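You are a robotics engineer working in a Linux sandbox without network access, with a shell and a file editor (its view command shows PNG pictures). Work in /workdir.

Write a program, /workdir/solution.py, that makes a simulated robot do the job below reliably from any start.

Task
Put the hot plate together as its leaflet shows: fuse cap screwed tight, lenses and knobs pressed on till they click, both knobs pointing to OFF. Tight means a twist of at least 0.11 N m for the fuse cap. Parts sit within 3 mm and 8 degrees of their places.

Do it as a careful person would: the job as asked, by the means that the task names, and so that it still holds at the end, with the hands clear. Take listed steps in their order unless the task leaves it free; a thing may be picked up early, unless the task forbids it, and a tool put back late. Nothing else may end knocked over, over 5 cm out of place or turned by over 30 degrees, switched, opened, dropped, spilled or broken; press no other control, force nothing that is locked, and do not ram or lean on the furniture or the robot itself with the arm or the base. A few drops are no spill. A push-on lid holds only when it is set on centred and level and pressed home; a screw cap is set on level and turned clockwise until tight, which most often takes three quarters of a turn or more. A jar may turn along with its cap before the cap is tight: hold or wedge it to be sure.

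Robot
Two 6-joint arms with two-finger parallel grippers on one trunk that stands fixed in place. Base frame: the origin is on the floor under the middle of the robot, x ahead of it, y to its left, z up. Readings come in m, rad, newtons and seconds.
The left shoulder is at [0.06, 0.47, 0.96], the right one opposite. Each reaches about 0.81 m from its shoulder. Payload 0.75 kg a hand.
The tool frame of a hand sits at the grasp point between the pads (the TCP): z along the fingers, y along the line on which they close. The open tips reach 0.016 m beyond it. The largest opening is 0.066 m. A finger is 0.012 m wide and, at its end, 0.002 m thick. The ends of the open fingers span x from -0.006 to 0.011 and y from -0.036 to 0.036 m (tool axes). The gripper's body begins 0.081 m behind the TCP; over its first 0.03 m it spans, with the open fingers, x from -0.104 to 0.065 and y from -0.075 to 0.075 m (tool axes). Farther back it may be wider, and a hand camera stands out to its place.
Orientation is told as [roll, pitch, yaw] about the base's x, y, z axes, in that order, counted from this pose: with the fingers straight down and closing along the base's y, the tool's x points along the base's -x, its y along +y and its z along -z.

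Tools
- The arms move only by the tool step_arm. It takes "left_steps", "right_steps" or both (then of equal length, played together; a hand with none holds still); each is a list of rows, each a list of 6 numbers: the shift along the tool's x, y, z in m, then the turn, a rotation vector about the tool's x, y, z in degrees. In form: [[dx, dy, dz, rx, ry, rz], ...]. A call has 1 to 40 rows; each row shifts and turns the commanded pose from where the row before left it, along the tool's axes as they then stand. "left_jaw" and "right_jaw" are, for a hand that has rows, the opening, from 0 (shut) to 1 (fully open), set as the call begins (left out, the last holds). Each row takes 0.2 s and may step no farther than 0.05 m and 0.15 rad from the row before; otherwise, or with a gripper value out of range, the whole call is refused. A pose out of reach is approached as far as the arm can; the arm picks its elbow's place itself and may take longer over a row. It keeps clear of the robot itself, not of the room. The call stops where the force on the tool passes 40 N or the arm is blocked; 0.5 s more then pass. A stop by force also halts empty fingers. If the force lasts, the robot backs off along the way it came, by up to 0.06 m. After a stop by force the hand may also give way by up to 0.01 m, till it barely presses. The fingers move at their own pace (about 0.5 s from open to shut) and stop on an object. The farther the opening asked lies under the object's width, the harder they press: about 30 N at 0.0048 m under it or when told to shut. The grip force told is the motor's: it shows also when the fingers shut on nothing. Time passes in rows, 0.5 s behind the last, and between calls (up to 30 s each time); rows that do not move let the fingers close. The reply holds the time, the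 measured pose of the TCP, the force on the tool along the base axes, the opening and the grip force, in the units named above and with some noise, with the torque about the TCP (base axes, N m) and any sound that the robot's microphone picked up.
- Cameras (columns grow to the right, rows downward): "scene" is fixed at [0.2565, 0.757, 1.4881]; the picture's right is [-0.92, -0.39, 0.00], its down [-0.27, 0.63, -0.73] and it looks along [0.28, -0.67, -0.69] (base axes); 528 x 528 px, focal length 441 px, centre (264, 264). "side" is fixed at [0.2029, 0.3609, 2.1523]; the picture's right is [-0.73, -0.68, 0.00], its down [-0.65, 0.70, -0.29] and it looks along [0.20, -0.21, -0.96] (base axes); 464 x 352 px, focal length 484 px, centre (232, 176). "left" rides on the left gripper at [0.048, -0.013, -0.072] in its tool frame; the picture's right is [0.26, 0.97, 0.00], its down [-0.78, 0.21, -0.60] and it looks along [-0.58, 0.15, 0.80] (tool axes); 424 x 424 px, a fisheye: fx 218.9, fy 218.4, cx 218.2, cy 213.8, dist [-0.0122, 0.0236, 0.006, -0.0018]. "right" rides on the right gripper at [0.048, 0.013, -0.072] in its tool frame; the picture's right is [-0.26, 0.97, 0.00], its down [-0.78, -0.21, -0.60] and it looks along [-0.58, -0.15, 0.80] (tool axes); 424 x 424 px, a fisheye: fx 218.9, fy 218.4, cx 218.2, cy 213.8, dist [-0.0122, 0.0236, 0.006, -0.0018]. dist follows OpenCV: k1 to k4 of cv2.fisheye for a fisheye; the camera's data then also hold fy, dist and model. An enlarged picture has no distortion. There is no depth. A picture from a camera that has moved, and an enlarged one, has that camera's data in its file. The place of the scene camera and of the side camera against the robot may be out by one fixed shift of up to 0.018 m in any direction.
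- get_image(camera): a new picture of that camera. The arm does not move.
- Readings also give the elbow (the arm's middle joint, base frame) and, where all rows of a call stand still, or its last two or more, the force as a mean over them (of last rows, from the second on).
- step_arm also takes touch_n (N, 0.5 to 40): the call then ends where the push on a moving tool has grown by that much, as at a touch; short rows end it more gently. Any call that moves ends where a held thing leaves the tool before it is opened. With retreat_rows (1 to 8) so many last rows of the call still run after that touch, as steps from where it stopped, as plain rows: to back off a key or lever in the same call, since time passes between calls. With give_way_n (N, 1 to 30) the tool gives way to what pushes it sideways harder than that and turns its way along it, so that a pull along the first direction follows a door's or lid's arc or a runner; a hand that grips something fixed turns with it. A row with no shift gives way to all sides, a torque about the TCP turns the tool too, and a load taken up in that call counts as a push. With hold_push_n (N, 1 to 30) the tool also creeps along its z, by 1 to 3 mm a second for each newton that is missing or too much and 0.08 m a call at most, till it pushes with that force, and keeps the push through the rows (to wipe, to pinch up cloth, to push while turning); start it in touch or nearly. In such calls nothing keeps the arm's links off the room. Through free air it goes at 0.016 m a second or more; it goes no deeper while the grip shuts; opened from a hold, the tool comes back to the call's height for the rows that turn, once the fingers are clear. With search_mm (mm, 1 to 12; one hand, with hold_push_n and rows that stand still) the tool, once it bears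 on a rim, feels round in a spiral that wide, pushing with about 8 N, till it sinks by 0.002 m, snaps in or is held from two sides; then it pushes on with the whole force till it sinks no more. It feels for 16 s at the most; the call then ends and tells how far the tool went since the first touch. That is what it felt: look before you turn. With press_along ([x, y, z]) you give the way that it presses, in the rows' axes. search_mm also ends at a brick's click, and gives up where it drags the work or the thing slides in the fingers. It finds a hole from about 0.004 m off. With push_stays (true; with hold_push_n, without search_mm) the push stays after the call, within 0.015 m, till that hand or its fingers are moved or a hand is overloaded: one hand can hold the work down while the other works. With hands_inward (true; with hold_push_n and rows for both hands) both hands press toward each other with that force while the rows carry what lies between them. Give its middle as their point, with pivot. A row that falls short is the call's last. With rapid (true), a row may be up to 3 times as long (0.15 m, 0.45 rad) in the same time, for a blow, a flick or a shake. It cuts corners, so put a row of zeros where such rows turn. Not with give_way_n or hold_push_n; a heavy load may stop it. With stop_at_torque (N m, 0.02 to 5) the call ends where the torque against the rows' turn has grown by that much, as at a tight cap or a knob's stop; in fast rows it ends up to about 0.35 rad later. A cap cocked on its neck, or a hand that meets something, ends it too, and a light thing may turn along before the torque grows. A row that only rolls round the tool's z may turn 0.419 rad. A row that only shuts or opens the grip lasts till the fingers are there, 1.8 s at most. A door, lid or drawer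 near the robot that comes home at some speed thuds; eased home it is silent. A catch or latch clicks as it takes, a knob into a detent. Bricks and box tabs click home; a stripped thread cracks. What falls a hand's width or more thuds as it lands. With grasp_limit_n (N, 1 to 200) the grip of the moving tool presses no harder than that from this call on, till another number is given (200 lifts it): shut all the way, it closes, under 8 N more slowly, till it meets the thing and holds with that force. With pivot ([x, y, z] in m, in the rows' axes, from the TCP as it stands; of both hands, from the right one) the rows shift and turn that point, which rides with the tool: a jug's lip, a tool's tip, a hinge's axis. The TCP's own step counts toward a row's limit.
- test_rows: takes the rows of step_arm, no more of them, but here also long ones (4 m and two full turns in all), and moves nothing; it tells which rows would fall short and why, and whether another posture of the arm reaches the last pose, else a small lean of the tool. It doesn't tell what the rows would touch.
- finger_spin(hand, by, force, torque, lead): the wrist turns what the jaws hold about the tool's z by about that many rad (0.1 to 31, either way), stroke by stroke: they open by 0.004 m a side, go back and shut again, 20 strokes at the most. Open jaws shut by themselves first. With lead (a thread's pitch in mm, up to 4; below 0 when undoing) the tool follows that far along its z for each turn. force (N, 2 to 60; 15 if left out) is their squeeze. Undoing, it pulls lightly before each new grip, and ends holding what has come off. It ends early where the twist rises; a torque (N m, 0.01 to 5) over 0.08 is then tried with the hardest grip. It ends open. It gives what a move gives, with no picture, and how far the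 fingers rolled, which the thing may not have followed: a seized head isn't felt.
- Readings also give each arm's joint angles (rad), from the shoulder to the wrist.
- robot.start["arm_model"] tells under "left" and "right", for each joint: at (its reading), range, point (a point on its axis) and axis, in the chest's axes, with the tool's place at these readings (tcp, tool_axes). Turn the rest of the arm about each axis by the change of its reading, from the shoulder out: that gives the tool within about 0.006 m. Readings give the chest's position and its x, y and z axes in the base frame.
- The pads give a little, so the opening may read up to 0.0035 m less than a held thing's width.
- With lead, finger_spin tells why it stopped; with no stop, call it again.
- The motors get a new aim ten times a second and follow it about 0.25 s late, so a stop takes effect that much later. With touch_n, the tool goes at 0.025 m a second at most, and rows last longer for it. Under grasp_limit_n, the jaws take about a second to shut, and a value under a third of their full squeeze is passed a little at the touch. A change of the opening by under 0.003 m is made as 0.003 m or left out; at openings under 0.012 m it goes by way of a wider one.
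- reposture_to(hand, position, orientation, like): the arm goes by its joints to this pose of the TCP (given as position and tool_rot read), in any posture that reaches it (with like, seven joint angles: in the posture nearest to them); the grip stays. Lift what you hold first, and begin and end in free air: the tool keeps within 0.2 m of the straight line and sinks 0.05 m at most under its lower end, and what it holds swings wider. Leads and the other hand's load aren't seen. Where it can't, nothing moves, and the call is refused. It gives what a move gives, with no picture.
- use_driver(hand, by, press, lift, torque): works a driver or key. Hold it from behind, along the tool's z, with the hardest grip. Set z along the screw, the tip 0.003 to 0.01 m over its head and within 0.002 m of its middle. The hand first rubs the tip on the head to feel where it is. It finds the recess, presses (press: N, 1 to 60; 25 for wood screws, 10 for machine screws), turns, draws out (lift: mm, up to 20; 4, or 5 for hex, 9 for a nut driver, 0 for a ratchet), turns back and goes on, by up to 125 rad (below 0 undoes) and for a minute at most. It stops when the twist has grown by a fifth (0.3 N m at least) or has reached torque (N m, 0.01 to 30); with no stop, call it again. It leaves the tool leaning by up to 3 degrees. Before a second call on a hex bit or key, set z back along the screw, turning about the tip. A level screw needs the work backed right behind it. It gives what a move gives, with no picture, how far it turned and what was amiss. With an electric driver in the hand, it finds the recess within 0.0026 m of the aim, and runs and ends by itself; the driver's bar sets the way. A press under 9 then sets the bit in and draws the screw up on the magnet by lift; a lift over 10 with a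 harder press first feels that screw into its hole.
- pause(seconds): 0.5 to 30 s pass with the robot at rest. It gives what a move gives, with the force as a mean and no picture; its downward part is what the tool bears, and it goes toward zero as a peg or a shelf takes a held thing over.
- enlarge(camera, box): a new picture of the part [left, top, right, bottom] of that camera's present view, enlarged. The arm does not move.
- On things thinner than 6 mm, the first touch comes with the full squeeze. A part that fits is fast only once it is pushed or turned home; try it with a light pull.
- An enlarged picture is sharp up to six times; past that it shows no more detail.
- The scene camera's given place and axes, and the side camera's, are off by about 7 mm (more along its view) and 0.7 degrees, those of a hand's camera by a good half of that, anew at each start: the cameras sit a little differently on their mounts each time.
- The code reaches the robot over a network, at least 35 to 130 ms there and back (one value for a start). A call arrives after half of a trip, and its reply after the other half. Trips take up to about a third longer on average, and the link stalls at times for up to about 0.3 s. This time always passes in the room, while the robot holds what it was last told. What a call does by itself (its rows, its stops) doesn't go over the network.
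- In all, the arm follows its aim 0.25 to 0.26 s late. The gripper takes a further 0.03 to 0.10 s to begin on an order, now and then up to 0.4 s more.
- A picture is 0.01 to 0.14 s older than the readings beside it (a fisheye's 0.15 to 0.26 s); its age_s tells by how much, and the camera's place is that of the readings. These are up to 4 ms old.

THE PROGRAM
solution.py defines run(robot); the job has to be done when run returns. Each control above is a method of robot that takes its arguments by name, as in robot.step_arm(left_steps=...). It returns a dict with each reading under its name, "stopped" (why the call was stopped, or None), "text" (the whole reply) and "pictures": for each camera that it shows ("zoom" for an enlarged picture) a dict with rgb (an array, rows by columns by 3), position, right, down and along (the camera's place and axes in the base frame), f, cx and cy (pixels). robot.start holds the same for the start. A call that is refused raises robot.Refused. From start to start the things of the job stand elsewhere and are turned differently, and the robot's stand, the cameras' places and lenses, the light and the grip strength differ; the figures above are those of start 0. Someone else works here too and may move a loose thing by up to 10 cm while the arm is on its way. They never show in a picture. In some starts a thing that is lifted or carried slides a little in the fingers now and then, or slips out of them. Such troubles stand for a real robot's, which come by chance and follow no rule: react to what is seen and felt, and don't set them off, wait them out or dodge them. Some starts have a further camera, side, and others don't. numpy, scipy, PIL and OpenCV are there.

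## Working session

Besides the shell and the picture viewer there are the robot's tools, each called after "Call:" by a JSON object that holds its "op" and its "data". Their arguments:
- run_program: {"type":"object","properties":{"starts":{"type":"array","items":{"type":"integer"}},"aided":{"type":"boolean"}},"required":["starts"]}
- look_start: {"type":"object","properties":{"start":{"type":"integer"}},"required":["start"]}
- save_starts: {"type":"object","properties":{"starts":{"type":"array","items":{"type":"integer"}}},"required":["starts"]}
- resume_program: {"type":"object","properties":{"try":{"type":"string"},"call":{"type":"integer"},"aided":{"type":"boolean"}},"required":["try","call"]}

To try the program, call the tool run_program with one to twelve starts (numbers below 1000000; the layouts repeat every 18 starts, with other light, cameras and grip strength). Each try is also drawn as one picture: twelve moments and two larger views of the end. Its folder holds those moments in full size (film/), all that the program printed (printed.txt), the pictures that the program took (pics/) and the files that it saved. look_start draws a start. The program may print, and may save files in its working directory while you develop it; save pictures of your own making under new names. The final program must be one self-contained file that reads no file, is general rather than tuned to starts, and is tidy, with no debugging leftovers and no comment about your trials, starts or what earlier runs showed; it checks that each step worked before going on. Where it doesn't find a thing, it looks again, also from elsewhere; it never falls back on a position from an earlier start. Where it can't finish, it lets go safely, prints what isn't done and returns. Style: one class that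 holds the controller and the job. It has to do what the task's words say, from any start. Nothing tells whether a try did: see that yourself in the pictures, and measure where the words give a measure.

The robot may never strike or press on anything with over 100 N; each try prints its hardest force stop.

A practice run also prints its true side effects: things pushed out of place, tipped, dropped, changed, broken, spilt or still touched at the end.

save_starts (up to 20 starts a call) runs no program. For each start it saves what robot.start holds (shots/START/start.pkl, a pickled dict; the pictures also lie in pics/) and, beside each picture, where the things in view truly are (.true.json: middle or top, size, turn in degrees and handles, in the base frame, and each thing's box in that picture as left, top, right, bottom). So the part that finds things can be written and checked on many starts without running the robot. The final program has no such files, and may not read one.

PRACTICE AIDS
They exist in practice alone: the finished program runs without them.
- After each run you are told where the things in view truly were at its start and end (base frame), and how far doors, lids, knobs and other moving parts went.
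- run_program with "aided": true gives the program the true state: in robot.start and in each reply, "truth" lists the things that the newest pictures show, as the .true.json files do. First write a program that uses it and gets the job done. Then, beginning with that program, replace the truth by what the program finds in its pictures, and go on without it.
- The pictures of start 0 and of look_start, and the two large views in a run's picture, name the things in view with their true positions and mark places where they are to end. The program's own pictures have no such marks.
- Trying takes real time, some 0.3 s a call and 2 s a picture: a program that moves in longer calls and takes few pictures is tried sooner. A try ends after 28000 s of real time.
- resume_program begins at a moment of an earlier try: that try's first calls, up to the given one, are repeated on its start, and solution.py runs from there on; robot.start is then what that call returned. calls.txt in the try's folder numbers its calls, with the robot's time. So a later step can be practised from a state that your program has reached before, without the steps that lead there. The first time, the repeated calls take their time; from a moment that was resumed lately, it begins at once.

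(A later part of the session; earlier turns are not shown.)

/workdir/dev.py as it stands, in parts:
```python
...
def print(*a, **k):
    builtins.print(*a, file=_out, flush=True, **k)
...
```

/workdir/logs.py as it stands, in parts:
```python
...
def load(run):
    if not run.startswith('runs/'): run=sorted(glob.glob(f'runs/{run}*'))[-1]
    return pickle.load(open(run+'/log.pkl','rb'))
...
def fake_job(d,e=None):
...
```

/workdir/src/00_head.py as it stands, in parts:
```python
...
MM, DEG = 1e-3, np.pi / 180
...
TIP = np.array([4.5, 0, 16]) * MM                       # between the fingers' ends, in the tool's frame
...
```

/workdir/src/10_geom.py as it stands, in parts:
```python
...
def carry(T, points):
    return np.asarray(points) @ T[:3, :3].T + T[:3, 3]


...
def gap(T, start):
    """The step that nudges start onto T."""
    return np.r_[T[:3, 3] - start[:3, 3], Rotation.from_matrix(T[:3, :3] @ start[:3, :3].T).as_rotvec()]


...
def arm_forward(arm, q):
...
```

```bash
cd /workdir && cat > o.sh <<'E'
#!/bin/bash
# o.sh run [from-pattern]
sed -n "/${2:-=====}/,\$p" runs/$1*/out.txt | sed 's/   */ /g; s/ {}$//' | cut -c1-150
E
chmod +x o.sh; ./o.sh 022_start27
```

```text
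===== large bowl t 175 call 17
 hop left cost 0.0 final tilt 0 > 0
 best #37 large bowl False s0.50 m1.97 [-132. 316. -60.] tilt 0 -0.8 0.7 0.2
 taken #38 s0.62 3.9 33.3
 grip #39 s0.75 3.7 -6.4 -1.5 -0.2 0.1 -4.9
 grip #40 s0.72 0.1 -0.1 0.0 -0.0 0.1 -0.1
 lowered -0.9 1.4 -0.2 F 16.1
 seat #41 s0.81 -1.6 0.6 0.6 -0.3 0.5 -29.8 []
 TRUE large bowl [11.2 96. -6. ] foot -22.0 top 10.0 yaw -31.0 tilt 0
===== small bowl t 213 call 47
 hop right cost 0.4 final tilt 5 > 5
 best #42 small bowl True s0.82 m2.54 [-133. -336. -60.] tilt 0 -1.7 1.2 -0.2
 taken #43 s0.79 4.6 32.7
 grip #44 s0.83 2.0 -1.6 -0.4 -0.3 -0.5 -0.7
 grip #45 s0.85 0.2 -0.3 0.2 0.1 0.0 0.0
 lowered 1.2 1.2 0.6 F 8.8
 seat #46 s0.83 -0.3 -0.3 0.7 -0.3 0.0 -39.5 []
 TRUE small bowl [ 12.2 -104. -6. ] foot -22.0 top 10.0 yaw 170.0 tilt 0
===== large element t 252 call 81
 hop left cost 0.1 final tilt 5 > 5
 best #47 large element True s0.77 m1.58 [ 29. 315. -60.] tilt 0 -1.6 -0.3 -0.0
 taken #48 s0.77 25.1 33.5
 grip #49 s0.80 0.6 -0.2 0.3 -0.2 -0.5 -0.0
 grip #50 s0.79 0.0 0.1 -0.0 0.2 -0.1 0.1
 lowered 0.9 -0.9 0.4 F 7.8
 worked in 0 0.2 -0.5 0.4 0.0 -0.2 -0.1
 seat #51 s0.63 0.1 -0.0 0.1 -0.1 -0.2 -0.2 []
 TRUE large element [29.2 96. 2. ] foot -14.0 top 18.0 yaw 0.0 tilt 0
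===== small element t 286 call 106
 hop right cost 1.2 final tilt 20 > 20
 best #52 small element True s0.85 m1.57 [ 30. -315. -60.] tilt 0 -0.7 0.8 -0.2
 taken #53 s0.77 24.6 33.3
 grip #54 s0.81 0.1 -0.2 0.4 -0.4 -0.1 0.9
 grip #55 s0.80 -0.1 -0.3 -0.2 0.0 0.2 -0.1
 lowered 0.1 0.4 1.6 F 2.3
 worked in 0 -0.6 -0.1 1.6 0.0 -0.1 -0.1
 seat #56 s0.70 -0.6 -0.1 0.5 -0.3 0.1 -0.6 []
 TRUE small element [ 28.2 -104. 2. ] foot -14.0 top 18.0 yaw -1.0 tilt 0
===== fuse t 323 call 136
 hop left cost 0.0 final tilt 0 > 0
 best #58 fuse True s0.76 m1.40 [-184. 20. -60.] tilt 0 0.4 0.0 0.2
 taken #59 s0.65 8.5 33.0
 grip #61 s0.71 2.6 -1.1 -0.4 -0.8 -2.0 -0.0
 grip #63 s0.81 0.0 -0.5 0.2 -0.2 -0.1 0.0
 lowered 0.9 -0.4 -0.1 F 8.0
 seat #65 s0.77 0.8 -0.6 0.2 -0.1 -0.2 10.1 []
 TRUE fuse [-99.8 21. -4. ] foot -28.0 top 20.0 yaw 11.0 tilt 0
===== fuse cap t 366 call 172
 hop left cost 0.1 final tilt 0 > 0
 best #67 fuse cap True s0.65 m2.21 [-168. -36. -60.] tilt 0 -0.7 0.8 -0.1
 taken #68 s0.56 25.7 32.6
 grip #70 s0.79 1.3 -0.9 -0.5 -0.0 -0.3 0.0
 grip #72 s0.79 0.3 0.2 0.0 0.1 -0.0 0.0
 lowered 1.0 -0.3 0.4 F 3.4
 seat #74 s0.77 0.6 0.2 1.3 -0.5 -2.0 -39.7 []
 stroke n13 tilt 0 twist 0.01
 stroke n13 tilt 0 twist 0.09
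 stroke n13 tilt 0 twist 0.05
 stroke n13 tilt 0 twist 0.02
 stroke n13 tilt 0 twist 0.02
 stroke n13 tilt 0 twist 0.05
 stroke n13 tilt 0 twist 0.32
 stroke n5 tilt 0 twist 0.33
 seat #77 s0.80 -0.5 0.3 -2.2 -0.4 -1.7 0.0 []
 TRUE fuse cap [-98.8 22. 13. ] foot 0.0 top 25.0 yaw 76.0 tilt 0
===== red lens t 513 call 248
 hop left cost 0.1 final tilt 0 > 0
 best #79 red lens True s0.94 m2.34 [-160. 95. -60.] tilt 0 -1.1 0.2 0.0
 taken #80 s0.94 14.7 33.0
 grip #82 s0.77 -0.0 -1.3 0.3 -0.4 0.7 0.2
 grip #84 s0.63 0.2 -0.0 0.2 0.2 0.0 0.0
 lowered 0.6 -0.2 1.1 F 10.9
 pressed True n 1 drift [-0.6 0.5 -0.8] F 13.6 ['snap']
 seat #86 s0.98 -0.2 0.2 0.6 -0.1 0.2 -40.3 ['snap']
 TRUE red lens [-98.8 160. 8. ] foot 0.0 top 16.0 yaw 221.0 tilt 0
===== green lens t 541 call 270
 hop left cost 0.6 final tilt 10 > 10
 best #88 green lens True s0.84 m2.35 [-184. -125. -60.] tilt 0 -0.7 2.7 0.5
 taken #89 s0.76 15.0 33.3
 grip #91 s0.87 0.8 -0.6 0.5 -0.1 0.1 0.1
 grip #93 s0.53 -0.5 -0.5 -0.1 -0.1 -0.0 -0.0
 lowered 0.3 -0.7 1.5 F 8.7
 pressed True n 5 drift [-0.4 0.8 -1. ] F 20.7 ['snap']
 seat #95 s0.88 -0.2 0.4 0.5 0.0 0.1 9.5 ['snap']
 TRUE green lens [-99.8 -36. 8. ] foot 0.0 top 16.0 yaw 9.0 tilt 0
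===== red lens t 576 call 299
 hop right cost 0.8 final tilt 15 > 15
 unanchored #96 (23, 47)
 best #97 red lens True s0.91 m2.38 [-211. 45. -59.] tilt 0 -0.7 1.9 0.8
 taken #98 s0.76 14.7 32.7
 grip #100 s0.80 0.4 -1.1 0.1 0.2 0.3 -0.0
 grip #102 s0.83 0.5 0.1 0.5 0.0 -0.0 -0.0
 lowered 0.3 0.3 1.8 F 8.9
 pressed True n 3 drift [-0.5 0.3 -1.2] F 9.3 ['snap']
 seat #104 s0.94 -0.3 -0.2 0.9 -0.1 0.0 0.3 ['snap']
 TRUE red lens [ -99.8 -168. 8. ] foot 0.0 top 16.0 yaw 12.0 tilt 0
 TRUE red lens [-98.8 160. 8. ] foot 0.0 top 16.0 yaw 221.0 tilt 0
===== knob t 620 call 331
 hop left cost 0.0 final tilt 0 > 0
 best #106 knob True s0.54 m2.64 [-207. 100. -60.] tilt 0 -0.1 -0.4 -0.4
 taken #107 s0.51 26.3 32.6
 grip #109 s0.63 1.0 -0.3 0.1 -1.0 -0.4 -3.1
 grip #111 s0.65 -0.0 0.2 -0.2 0.3 0.1 0.3
 lowered 1.1 -1.5 11.7 F 12.9
 grip #113 s0.67 0.5 -0.0 -0.0 -0.0 0.0 -0.5
 lowered 1.3 -0.2 10.7 F 9.9
 lowered 1.4 0.1 1.0 F 6.6
 pressed True n 3 drift [-0.2 0.8 -1.3] F 15.5 ['snap']
 seat #115 s0.55 1.0 0.7 0.3 0.2 0.2 2.3 ['snap']
 TRUE knob [-98.8 96. 11. ] foot 0.0 top 22.0 yaw 2.0 tilt 0
===== knob t 672 call 373
 hop right cost 0.6 final tilt 0 > 0
 best #117 knob True s0.73 m2.92 [-196. -180. -58.] tilt 0 8.4 0.4 1.6
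knob: it lies otherwise than was thought
 hop right cost 0.6 final tilt 0 > 0
 best #119 knob True s0.60 m2.67 [-197. -180. -58.] tilt 0 -1.3 -0.4 0.6
 taken #120 s0.66 26.5 33.2
 grip #122 s0.68 -1.4 -1.3 -1.6 0.2 -0.6 0.9
 grip #124 s0.65 -0.5 -0.5 -0.4 -0.2 -0.4 0.7
 lowered 0.7 0.8 1.8 F 12.4
 pressed True n 6 drift [-0. 0.5 -1.4] F 20.3 ['snap']
 seat #126 s0.64 0.4 0.5 0.4 -0.5 0.4 -1.3 ['snap']
 TRUE knob [-98.8 96. 11. ] foot 0.0 top 22.0 yaw 2.0 tilt 0
 TRUE knob [ -99.8 -104. 11. ] foot 0.0 top 22.0 yaw -1.0 tilt 0
The hot plate is put together.
```

```bash
cd /workdir
./o.sh 022_start20 | head -150 | cut -c1-125
```

```text
===== large bowl t 207 call 17
 hop left cost 3.4 final tilt 30 > 30
 best #38 large bowl True s0.67 m2.20 [-131. 315. -60.] tilt 0 1.1 -0.1 -0.2
 taken #39 s0.78 4.4 30.5
 grip #40 s0.79 -1.7 5.0 0.4 2.8 1.0 2.8
 grip #41 s0.80 -0.8 1.6 -2.1 0.7 0.1 -0.0
 lowered 0.7 -1.3 28.4 F 0.7
 grip #42 s0.83 0.1 -0.5 1.8 0.1 0.1 0.3
 lowered 2.0 -0.8 0.9 F 5.4
 seat #43 s0.71 -0.9 0.2 0.5 0.1 0.2 -79.7 []
 TRUE large bowl [11.2 96. -6. ] foot -22.0 top 10.0 yaw -79.0 tilt 0
===== small bowl t 261 call 66
 search small bowl
 best #53 small bowl True s0.69 m2.27 [-131. -315. -60.] tilt 0
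 hop right cost 1.1 final tilt 15 > 15
 best #54 small bowl True s0.64 m2.19 [-132. -314. -60.] tilt 1 -1.6 1.2 -0.2
 taken #55 s0.76 3.4 31.0
 grip #56 s0.74 3.5 -2.1 -0.5 -0.7 -0.3 -2.7
 grip #57 s0.83 0.4 -0.0 4.6 0.1 0.2 -0.1
 lowered 1.1 -0.0 24.4 F 2.1
 grip #58 s0.86 -0.1 -0.5 -1.8 -0.3 -0.0 0.0
 lowered -0.0 1.1 1.5 F 6.2
 seat #59 s0.84 -0.2 0.7 1.4 -0.5 0.1 -29.6 []
 TRUE small bowl [ 12.2 -104. -6. ] foot -22.0 top 10.0 yaw -29.0 tilt 0
===== large element t 389 call 127
 hop left cost 4.8 final tilt 35 > 35
 best #60 large element True s0.73 m1.42 [ 29. 316. -61.] tilt 0 -0.7 0.3 -1.0
 taken #61 s0.68 24.8 31.3
 grip #62 s0.74 -1.5 0.9 0.4 1.4 3.2 0.2
 grip #63 s0.69 -0.1 0.1 0.0 -0.0 0.1 1.7
 lowered 2.4 -1.6 3.2 F 4.0
 worked in 1 0.1 0.3 2.9 0.1 -0.2 -0.0
 seat #64 s0.58 1.2 -1.2 5.9 -0.3 -2.5 1.4 []
 hop left cost 4.8 final tilt 42 > 40
 best #65 large element True s0.73 m1.30 [ 15. 95. -10.] tilt 5 2.0 -0.0 0.4
 taken #66 s0.71 24.8 31.3
 grip #67 s0.75 -0.5 0.8 -1.7 -2.8 -1.1 2.0
 grip #68 s0.70 -0.2 0.1 0.2 0.0 -0.0 3.5
 lowered 1.3 -1.4 3.9 F 4.1
 worked in 4 -1.7 3.3 -0.3 1.0 -0.4 2.0
 seat #69 s0.44 -3.0 2.0 1.5 0.8 0.1 -0.0 []
 hop left cost 4.6 final tilt 39 > 40
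 best #70 large element True s0.70 m1.28 [ 12. 97. -16.] tilt 0 3.5 -1.0 -1.9
 taken #71 s0.67 24.8 30.8
large element: it slipped out of the fingers
 search large element
 best #74 large element True s0.66 m1.38 [ 12. 95. -16.] tilt 1
 TRUE large element [30.2 96. 2. ] foot -14.0 top 18.0 yaw 0.0 tilt 0
===== small element t 501 call 213
 hop right cost 1.9 final tilt 25 > 25
 best #75 small element True s0.78 m1.47 [ 29. -314. -61.] tilt 0 -1.2 0.9 -0.8
 taken #76 s0.75 25.2 30.9
 grip #77 s0.84 -0.3 0.4 1.6 0.4 -0.1 -0.1
 grip #78 s0.77 0.0 -0.5 0.2 -0.1 0.1 0.0
 lowered 1.5 1.1 0.8 F 10.3
 worked in 0 0.8 0.7 0.8 0.1 -0.3 0.2
 seat #79 s0.70 0.4 -0.1 1.0 -0.1 -0.1 0.2 []
 TRUE small element [ 30.2 -104. 2. ] foot -14.0 top 18.0 yaw 0.0 tilt 0
===== fuse t 546 call 245
 hop right cost 1.3 final tilt 20 > 20
 best #81 fuse True s0.71 m1.34 [-185. 20. -60.] tilt 0 1.9 -1.1 0.5
 taken #82 s0.65 8.4 31.2
 grip #84 s0.67 1.9 2.5 -0.5 2.7 -1.8 -0.3
 grip #86 s0.67 0.2 -0.4 0.2 -0.0 0.0 -0.0
 lowered 1.2 0.8 30.4 F -0.9
 lowered 0.5 0.5 2.1 F 4.5
 seat #88 s0.75 -1.1 -0.5 0.8 0.1 0.3 0.1 []
 TRUE fuse [-99.8 22. -4. ] foot -28.0 top 20.0 yaw 4.0 tilt 0
===== fuse cap t 580 call 277
 hop right cost 2.5 final tilt 25 > 25
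 best #90 fuse cap True s0.67 m2.04 [-192. 144. -58.] tilt 0 2.2 0.6 2.0
 taken #91 s0.80 25.4 30.4
 grip #93 s0.80 -0.0 0.1 -0.0 2.6 -2.1 -1.9
 grip #95 s0.89 -0.2 0.1 0.7 0.0 -0.2 -0.0
 lowered 0.0 0.4 1.9 F 10.9
 seat #97 s0.78 -0.4 -0.1 1.2 -0.1 -0.0 -9.6 []
 stroke n10 tilt 30 twist -0.06
 stroke n10 tilt 30 twist -0.09
 stroke n10 tilt 30 twist -0.11
 stroke n10 tilt 30 twist -0.05
 stroke n10 tilt 30 twist -0.05
 stroke n10 tilt 30 twist -0.08
 stroke n10 tilt 30 twist -0.07
 stroke n10 tilt 30 twist -0.06
 stroke n10 tilt 30 twist -0.03
 stroke n10 tilt 30 twist 0.09
 stroke n10 tilt 30 twist 0.17
 stroke n10 tilt 30 twist 0.20
 stroke n5 tilt 30 twist 0.03
 stroke n10 tilt 30 twist 0.22
 stroke n5 tilt 30 twist 0.01
 stroke n10 tilt 30 twist 0.13
 stroke n10 tilt 30 twist 0.12
 stroke n10 tilt 30 twist 0.17
 stroke n10 tilt 30 twist 0.18
 stroke n5 tilt 30 twist 0.03
 seat #100 s0.69 -0.1 -0.1 -4.1 0.2 0.0 0.0 []
 stroke n10 tilt 30 twist 0.14
 stroke n10 tilt 30 twist 0.14
 stroke n10 tilt 30 twist 0.09
 stroke n10 tilt 30 twist 0.14
 stroke n10 tilt 30 twist 0.06
 STOP call 472 stopped in row 14 (right hand): the held thing left the tool; the commanded pose is now the measured one []
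 stroke n10 tilt 30 twist -0.07
 stroke n10 tilt 30 twist -0.06
fuse cap: the fingers missed it
 stroke n10 tilt 30 twist 0.22
 stroke n5 tilt 30 twist 0.04
 stroke n10 tilt 30 twist 0.10
 stroke n10 tilt 30 twist 0.12
 stroke n10 tilt 30 twist 0.15
 stroke n10 tilt 30 twist 0.05
 stroke n10 tilt 30 twist 0.09
 stroke n10 tilt 30 twist 0.12
 stroke n10 tilt 30 twist 0.16
 stroke n10 tilt 30 twist 0.11
 stroke n10 tilt 30 twist 0.12
 stroke n10 tilt 30 twist 0.08
 stroke n10 tilt 30 twist 0.15
 stroke n10 tilt 30 twist 0.10
 stroke n10 tilt 30 twist 0.06
 stroke n10 tilt 30 twist -0.07
 STOP call 604 stopped in row 19 (right hand): the held thing left the tool; the commanded pose is now the measured one []
 stroke n10 tilt 30 twist -0.09
 stroke n10 tilt 30 twist -0.02
fuse cap: the fingers missed it
 stroke n10 tilt 25 twist 0.10
 stroke n10 tilt 25 twist 0.15
 stroke n10 tilt 25 twist 0.14
 stroke n10 tilt 25 twist 0.04
fuse cap: the fingers missed it
 stroke n11 tilt 25 twist 0.06
 stroke n11 tilt 25 twist 0.02
 stroke n11 tilt 25 twist 0.06
 STOP call 684 stopped in row 19 (right hand): the held thing left the tool; the commanded pose is now the measured one []
 stroke n11 tilt 25 twist 0.01
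fuse cap: the fingers missed it
 stroke n11 tilt 20 twist 0.01
 stroke n11 tilt 20 twist 0.11
 STOP call 710 stopped in row 21 (right hand): the held thing left the tool; the commanded pose is now the measured one []
 stroke n11 tilt 20 twist 0.01
fuse cap: the fingers missed it
 stroke n13 tilt 20 twist 0.12
 stroke n13 tilt 20 twist -0.06
 STOP call 737 stopped in row 26 (right hand): the held thing left the tool; the commanded pose is now the measured one []
 stroke n13 tilt 20 twist -0.03
 STOP call 742 stopped in row 22 (right hand): the held thing left the tool; the commanded pose is now the measured one []
 stroke n13 tilt 20 twist -0.05
 STOP call 747 stopped in row 22 (right hand): the held thing left the tool; the commanded pose is now the measured one []
 stroke n13 tilt 20 twist -0.06
```

```bash
cd /workdir && cat > t18.py <<'E'
from logs import *
d=load(sys.argv[1]); C=d['calls']; h=sys.argv[2]; j=fake_job(d); a=j.arms[h]; last=None; n=0
for k,c in enumerate(C):
    r=c['reply']
    if c['tag']!='fuse cap' or k+1>=len(C): continue
    w=[C[i]['reply'][h+'_grip_width'] for i in (k-2,k-1,k,k+1)]
    if w[0]>.035 and w[1]<.03 and w[2]<.03 and w[3]>.035:
        out=[]
        for i in (k-1,k,k+1):
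            r=C[i]['reply']; T=arm_forward(a,C[i][h][1]); tq=np.array(r[h+'_torque'])
            out.append(f"{-T[:3,2]@tq:+.2f}/{tq[2]:+.2f}")
        r=C[k]['reply']; lag=(C[k][h][0]-C[k][h][1])*1e3; T=arm_forward(a,C[k][h][1]); T2=arm_forward(a,C[k+1][h][1]); T0=arm_forward(a,C[k-1][h][1])
        print(k,*out,'F',r[h+'_contact_force'],'lag',lag.round().astype(int),'spring',((carry(T2,TIP)-carry(T,TIP))*1e3).round(1),(gap(T2,T)[5]/DEG).round(1),'turn',(gap(T,T0)[5]/DEG).round(),'w',r[h+'_grip_width'],r[h+'_finger_force'])
        n+=1
        if n>=int(sys.argv[3]): break
E
python3 t18.py 022_start27 left 9; python3 t18.py 022_start20 right 22; python3 - <<'E'
from logs import *
d=load('022_start20')
for k,e in enumerate(d['log']):
    if 96<=k<=104 and e['truth']:
        t=e['truth']; t=t['things'] if isinstance(t,dict) else t
        print(k,round(e['clock']),[(x['name'],x['centre'],x['yaw'],x['foot_top_z']) for x in t if x['name'] in('fuse cap','hot plate')])
E
```

```text
201 +0.08/+0.09 +0.01/+0.01 -0.02/-0.01 F [7.6, -7.9, -6.1] lag [  3 -17   4   0   1  -6] spring [-2.3 -1.9 -0.2] -0.5 turn -119.0 w 0.026 19.5
208 -0.02/-0.02 +0.08/+0.09 -0.04/-0.04 F [8.7, -8.2, -0.9] lag [  2 -11   5   0   6  -9] spring [-1.   0.2 -0.3] -0.3 turn -120.0 w 0.0259 19.7
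216 +0.05/+0.05 +0.05/+0.05 +0.00/+0.00 F [11.8, -13.5, -0.1] lag [  3 -10   3  -2   2 -11] spring [-0.3 -0.4  0.2] -0.2 turn -119.0 w 0.0259 20.1
222 +0.01/+0.01 +0.01/+0.02 +0.07/+0.07 F [6.4, -6.5, -4.1] lag [  5 -16   3  -3   0 -13] spring [-2.5 -1.7 -0.1] -0.7 turn -119.0 w 0.0257 19.3
227 -0.02/-0.02 +0.03/+0.02 +0.05/+0.06 F [13.1, -14.6, -0.7] lag [  2 -11   6   4   3 -10] spring [-2.3 -0.5  0.1] -0.4 turn -120.0 w 0.0257 19.7
231 +0.04/+0.03 +0.03/+0.05 +0.01/+0.01 F [-2.8, 4.0, -0.2] lag [  4  -7   2   1   0 -15] spring [-0.7  0.1 -0.2] -0.3 turn -119.0 w 0.0257 19.6
237 +0.03/+0.01 +0.32/+0.32 +0.05/+0.05 F [11.4, -14.9, -1.1] lag [ -4  -9   4  -7   5 -32] spring [ 0.3  0.  -0.1] -0.1 turn -119.0 w 0.0254 18.3
244 +0.04/+0.04 +0.32/+0.33 +0.01/+0.01 F [-8.9, 8.8, -0.4] lag [  5   8   5  -1  -8 -32] spring [ 0.3  0.1 -0.1] -0.0 turn -38.0 w 0.026 20.1
313 -0.04/-0.13 -0.07/+0.15 -0.04/+0.01 F [-8.9, -13.4, 0.4] lag [  4  23 -20  -6  15   7] spring [0.4 0.  0.3] -0.1 turn -88.0 w 0.0256 18.5
321 -0.02/-0.13 -0.10/+0.15 -0.04/-0.15 F [-11.6, -14.8, 0.3] lag [ 0 10 -4 -4  0  1] spring [ 1.4 -0.3  1.2] -0.0 turn -89.0 w 0.0254 17.6
327 -0.02/+0.17 -0.12/+0.16 -0.01/+0.01 F [-7.7, -13.4, 0.5] lag [ 3  7  3 -1 -1 -3] spring [0.2 0.  0. ] -0.2 turn -88.0 w 0.0254 18.2
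332 -0.03/-0.18 -0.06/+0.15 -0.06/-0.04 F [-9.8, -13.5, 2.4] lag [ 2 12 -1  5  5 -7] spring [ 0.1 -0.2  0.1] -0.1 turn -89.0 w 0.0254 18.0
340 +0.06/+0.14 -0.05/+0.18 -0.05/-0.02 F [-8.3, -13.6, 0.4] lag [ 3 18 -5  2 10 -1] spring [ 0.2 -0.1  0. ] -0.1 turn -89.0 w 0.0256 18.9
345 +0.06/+0.16 -0.09/+0.14 +0.02/+0.02 F [-8.4, -11.7, -0.7] lag [ 3 10 -5  2  7 -1] spring [ 0.1 -0.1  0.1] -0.1 turn -89.0 w 0.0254 18.2
351 +0.07/+0.01 -0.07/+0.12 -0.05/-0.05 F [-9.2, -12.9, 1.3] lag [ 1 13 -5  2  3 -3] spring [ 0.2 -0.2  0.1] -0.2 turn -89.0 w 0.0256 20.7
356 -0.04/+0.08 -0.07/+0.16 -0.04/-0.04 F [-10.3, -13.5, 2.2] lag [ 3 14 -7  1 11 -6] spring [ 0.2 -0.1  0.1] -0.1 turn -90.0 w 0.0256 18.2
364 -0.00/+0.11 -0.03/+0.17 -0.04/+0.09 F [-9.5, -13.1, -0.1] lag [  2  22 -11   4  10  -3] spring [0.7 0.1 2.7] -0.3 turn -89.0 w 0.0258 18.8
369 -0.03/-0.14 +0.08/+0.30 -0.09/+0.08 F [-10.7, -15.6, 0.8] lag [ -1  14 -13  -2   5  20] spring [1.1 0.5 1.5] -1.1 turn -88.0 w 0.026 18.7
374 +0.01/-0.02 +0.16/+0.38 -0.05/-0.03 F [-10.2, -13.3, 2.4] lag [ 0 10  1  1  1 18] spring [ 0.1 -0.2  0.1] -0.0 turn -88.0 w 0.026 18.5
382 -0.07/-0.10 +0.20/+0.32 -0.03/+0.03 F [-10.3, -15.2, 1.7] lag [ -3  20 -11  10   9   8] spring [ 0.1 -0.1 -0.1] 0.0 turn -88.0 w 0.026 18.6
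388 +0.04/+0.16 +0.03/+0.15 +0.06/+0.06 F [12.8, 10.6, -0.2] lag [  4 -12   0  -4   0  11] spring [-1.8  0.8 -0.8] -0.5 turn -39.0 w 0.026 19.1
394 -0.00/-0.08 +0.21/+0.26 -0.04/+0.12 F [-0.1, -1.8, 0.5] lag [  6   6  -2 -12  -3  38] spring [-0.8 -0.6 -0.6] -1.7 turn -87.0 w 0.0258 18.2
398 +0.01/+0.18 +0.00/+0.14 -0.05/-0.01 F [12.6, 11.3, -1.1] lag [  3 -12   9   1  -7  11] spring [-0.   0.1  0.1] -0.6 turn -39.0 w 0.026 18.2
403 -0.05/+0.05 +0.13/+0.32 -0.03/-0.04 F [-7.4, -11.5, 1.1] lag [  1  15 -13  11  17  14] spring [ 0.2 -0.   0. ] -0.0 turn -88.0 w 0.026 17.2
411 +0.03/+0.20 +0.11/+0.32 -0.02/+0.14 F [-11.0, -15.2, -0.8] lag [-2 15 -5 -5 -7 14] spring [1.4 0.2 1.9] -0.9 turn -88.0 w 0.026 18.5
417 +0.02/+0.12 +0.16/+0.37 -0.07/-0.05 F [-9.0, -12.5, 1.3] lag [-1 12 -4  3  6 27] spring [ 0.2 -0.2  0.1] -0.0 turn -88.0 w 0.026 20.1
422 +0.05/+0.19 +0.18/+0.36 -0.10/-0.09 F [-9.8, -13.3, 2.1] lag [  1  14 -10   5  13  22] spring [0.2 0.  0.1] 0.0 turn -88.0 w 0.026 18.6
427 -0.01/-0.13 +0.03/+0.12 +0.02/-0.01 F [15.9, 13.6, -0.4] lag [  2 -18   0   2   5   8] spring [-0.2  0.2  0.3] -0.1 turn -40.0 w 0.0258 18.0
440 -0.04/+0.14 +0.14/+0.34 -0.04/-0.05 F [-10.1, -14.2, 2.4] lag [  0  19 -14   7  18  17] spring [ 0.2 -0.2  0.1] 0.1 turn -88.0 w 0.026 18.2
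445 -0.02/+0.06 +0.14/+0.36 -0.04/-0.01 F [-7.5, -11.7, 0.6] lag [ 5 13  2  5  4 18] spring [ 0.5 -0.3  0. ] -0.1 turn -88.0 w 0.0256 18.3
96 612 [('fuse cap', [0.511, -0.022, 0.829], -6.0, [0.816, 0.841]), ('hot plate', [0.612, -0.045, 0.788], -90.0, [0.752, 0.824])]
97 612 [('fuse cap', [0.511, -0.022, 0.829], -6.0, [0.816, 0.841]), ('hot plate', [0.612, -0.045, 0.788], -90.0, [0.752, 0.824])]
98 616 [('fuse cap', [0.511, -0.022, 0.829], -6.0, [0.816, 0.841]), ('hot plate', [0.612, -0.045, 0.788], -90.0, [0.752, 0.824])]
99 872 [('fuse cap', [0.511, -0.023, 0.824], -109.0, [0.812, 0.837]), ('hot plate', [0.612, -0.045, 0.788], -90.0, [0.752, 0.824])]
100 872 [('fuse cap', [0.511, -0.023, 0.824], -109.0, [0.812, 0.837]), ('hot plate', [0.612, -0.045, 0.788], -90.0, [0.752, 0.824])]
101 874 [('fuse cap', [0.511, -0.023, 0.824], -109.0, [0.812, 0.837]), ('hot plate', [0.612, -0.045, 0.788], -90.0, [0.752, 0.824])]
102 978 [('fuse cap', [0.504, -0.03, 0.824], -108.0, [0.812, 0.837]), ('hot plate', [0.605, -0.049, 0.788], -88.0, [0.752, 0.824])]
103 1224 [('fuse cap', [0.496, -0.038, 0.824], -106.0, [0.812, 0.837]), ('hot plate', [0.598, -0.054, 0.788], -86.0, [0.752, 0.824])]
104 1290 [('fuse cap', [0.489, -0.046, 0.824], -104.0, [0.812, 0.837]), ('hot plate', [0.591, -0.058, 0.788], -85.0, [0.752, 0.824])]
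```

```bash
cd /workdir && python3 - <<'E'
from logs import *
d=load('022_start20'); C=d['calls']; h='right'; j=fake_job(d); a=j.arms[h]
P=TIP-6*MM*Z; p0=carry(arm_forward(a,C[312][h][1]),P)
for k in list(range(416,424))+list(range(436,480)):
    r=C[k]['reply']; T=arm_forward(a,C[k][h][1])
    print(k,((carry(T,P)-p0)*1e3).round(1),(C[k][h][1]).round(2),((C[k][h][0]-C[k][h][1])*1e3).round().astype(int),round(r[h+'_grip_width']*1e3,1))
E
```

```text
416 [-0.3  2.  -0.1] [ 0.66  0.93  0.91  0.48  1.   -1.13] [ 1  6  6  7 -2 -3] 26.0
417 [-4.5  4.2 -0.5] [ 0.92  0.92  0.92 -0.49  0.99  1.08] [-1 12 -4  3  6 27] 26.0
418 [-4.3  4.1 -0.4] [ 0.92  0.92  0.92 -0.49  0.99  1.08] [-1 12 -4  5  6 26] 40.9
419 [-3.1  1.8 -1.8] [ 0.67  0.92  0.92  0.48  0.99 -1.1 ] [-7 12 -8  8  6 -3] 40.9
420 [-1.   0.8 -0. ] [ 0.66  0.92  0.92  0.49  0.99 -1.12] [-6 11 -5  4  1 -5] 40.9
421 [ 0.1  1.  -0.4] [ 0.66  0.93  0.91  0.48  1.   -1.12] [-1  6  5  4 -2  0] 26.0
422 [-3.8  4.  -0.4] [ 0.92  0.92  0.93 -0.49  0.98  1.09] [  1  14 -10   5  13  22] 26.0
423 [-3.6  4.1 -0.3] [ 0.92  0.92  0.93 -0.5   0.98  1.09] [ 0 13 -8  7 12 23] 40.9
436 [-1.7 -0.5 -3.8] [ 0.66  0.92  0.93  0.48  0.98 -1.12] [ -2 -14   6  -2  -1   3] 40.9
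437 [-1.6 -0.3 -2.4] [ 0.66  0.92  0.93  0.48  0.99 -1.12] [ -1 -15  -6  -2   4   4] 40.9
438 [0.2 0.9 2.2] [ 0.66  0.92  0.91  0.48  0.99 -1.12] [ -1 -14   3   1  -3   0] 40.9
439 [-0.3  1.3  2.4] [ 0.66  0.92  0.91  0.48  0.99 -1.12] [ -2 -11  -4  -3   1   4] 26.0
440 [-1.8  4.2  2.2] [ 0.92  0.92  0.93 -0.5   0.98  1.09] [  0  19 -14   7  18  17] 26.0
441 [-1.6  4.   2.3] [ 0.92  0.92  0.93 -0.5   0.98  1.09] [  0  19 -15  10  18  17] 40.1
442 [-2.9  0.9 -1.5] [ 0.66  0.92  0.93  0.5   0.99 -1.12] [ -1  20 -23  -5  18   8] 40.1
443 [ 0.2  0.2 -0.3] [ 0.66  0.93  0.91  0.48  1.   -1.12] [  3  14 -13  -7   9   8] 40.1
444 [-0.3  0.1  0.1] [ 0.66  0.93  0.91  0.47  1.   -1.12] [ 0 11  0  6 -4 -7] 26.0
445 [0.6 2.8 1.3] [ 0.91  0.93  0.91 -0.49  0.99  1.08] [ 5 13  2  5  4 18] 25.6
446 [1.  2.5 1.3] [ 0.91  0.93  0.91 -0.49  0.99  1.09] [ 6 13  2  7  5 17] 40.7
447 [-5.2  3.4 -2. ] [ 0.67  0.93  0.92  0.48  0.99 -1.1 ] [ -5  11   1  11   1 -14] 40.7
448 [-1.   1.5 -0.3] [ 0.66  0.93  0.92  0.48  0.99 -1.13] [ -6 -13   6   7  -6 -12] 40.7
449 [-2.   2.9  0.1] [ 0.66  0.92  0.92  0.49  0.99 -1.13] [ -4 -10  -5  -2   0   2] 26.0
450 [-2.5  2.7 -0.4] [ 0.92  0.92  0.92 -0.49  0.99  1.09] [  0  15 -11   0  10  19] 26.0
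451 [-2.3  2.5 -0.4] [ 0.92  0.92  0.92 -0.5   0.99  1.09] [  0  15 -11   2   9  19] 40.1
452 [-0.2 -0.5 -1.4] [ 0.66  0.92  0.92  0.49  0.99 -1.11] [ -1  16 -16   1  11  -2] 40.1
453 [-0.2 -0.1  0.2] [ 0.66  0.92  0.92  0.49  0.99 -1.13] [  5  16 -15  -7   8   7] 40.1
454 [-1.9  1.2 -0. ] [ 0.66  0.93  0.91  0.48  1.   -1.13] [-2  9  1  3 -4 -3] 26.0
455 [0.6 2.1 1. ] [ 0.91  0.93  0.91 -0.49  0.99  1.08] [ 4 10  5  0  0 24] 25.6
456 [0.8 1.9 0.9] [ 0.91  0.93  0.91 -0.49  0.99  1.08] [ 4 10  5  2  0 22] 40.5
457 [-4.4  1.8 -2.6] [ 0.67  0.92  0.93  0.48  0.99 -1.1 ] [-5 11 -3  8  1 -7] 40.5
458 [-0.8 -0.1 -1.8] [ 0.66  0.92  0.92  0.48  0.99 -1.12] [ -4   9  -4   7  -1 -12] 40.5
459 [0.4 0.4 0.5] [ 0.66  0.93  0.91  0.48  1.   -1.13] [ -3   8   5   7  -6 -10] 40.5
460 [-1.   0.7 -2.9] [ 0.66  0.93  0.92  0.49  0.98 -1.14] [  1 -17   7  -4  -6   1] 40.5
461 [ 0.5 -1.3 -2.8] [ 0.66  0.93  0.92  0.47  0.99 -1.12] [  1 -19  -1   6   0  -5] 40.5
462 [-2.7  1.9 -2.4] [ 0.67  0.92  0.92  0.47  0.99 -1.12] [ -6 -10  -4  -1   2   4] 26.0
463 [ 0.6  0.6 -0.3] [ 0.91  0.93  0.92 -0.49  0.99  1.09] [ 2 14 -7 -2  7 16] 25.2
464 [1.6 0.7 0.2] [ 0.91  0.93  0.92 -0.5   0.99  1.11] [ 2 14 -6  5 10 -3] 40.1
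465 [-2.9  2.6  4.4] [ 0.66  0.92  0.92  0.49  1.   -1.13] [-4 21 -5  3  2 -6] 40.1
466 [0.5 0.9 0.8] [ 0.66  0.93  0.91  0.49  1.   -1.14] [  0  18   2 -10  -9   7] 40.1
467 [-0.2  1.  -1.6] [ 0.66  0.93  0.91  0.48  0.99 -1.12] [  1  -9  16  -7 -11   5] 40.1
468 [0.5 2.5 8. ] [ 0.66  0.91  0.92  0.48  0.98 -1.13] [ -4 -16  11  -4  -4   2] 40.1
469 [-1.3  1.7  6. ] [ 0.66  0.91  0.92  0.48  0.99 -1.13] [-5 19  0 -4 -2  4] 40.1
470 [-4.1  3.3  5.8] [ 0.67  0.91  0.92  0.49  1.   -1.12] [-5 10 -2 -2 -4 -6] 25.4
471 [ 7.1  4.7 11.8] [ 0.85  0.81  1.11 -0.33  0.7   0.6 ] [  68  129 -203 -167  292  507] 0.0
472 [ 7.3  4.5 11.9] [ 0.85  0.81  1.11 -0.33  0.7   0.6 ] [0 0 0 2 0 0] 39.9
473 [-1.3  1.2 -1.7] [ 0.66  0.93  0.92  0.49  0.99 -1.13] [-1  9 -7 -6  5  6] 39.9
474 [-0.8  0.4 -1.8] [ 0.66  0.93  0.92  0.48  0.99 -1.12] [ -1 -16  -4 -10   2   9] 39.9
475 [0.3 1.7 6.3] [ 0.66  0.91  0.91  0.48  0.99 -1.12] [  2 -29   7  -6  -6   9] 39.9
476 [0.6 1.9 6.6] [ 0.66  0.91  0.91  0.48  0.99 -1.12] [-3  3 11 -4 -8  4] 40.1
477 [0.  2.2 3.2] [ 0.66  0.92  0.92  0.48  0.98 -1.13] [-4 11  5 -4  3  3] 39.9
478 [-6.6  5.5 -2.7] [ 0.67  0.93  0.92  0.49  0.99 -1.12] [-10   0   6  -3 -11  -8] 23.5
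479 [ 7.  -3.4  2.5] [ 0.9   0.92  0.92 -0.49  0.98  1.09] [12  6 -3 -5  5 10] 19.7
```

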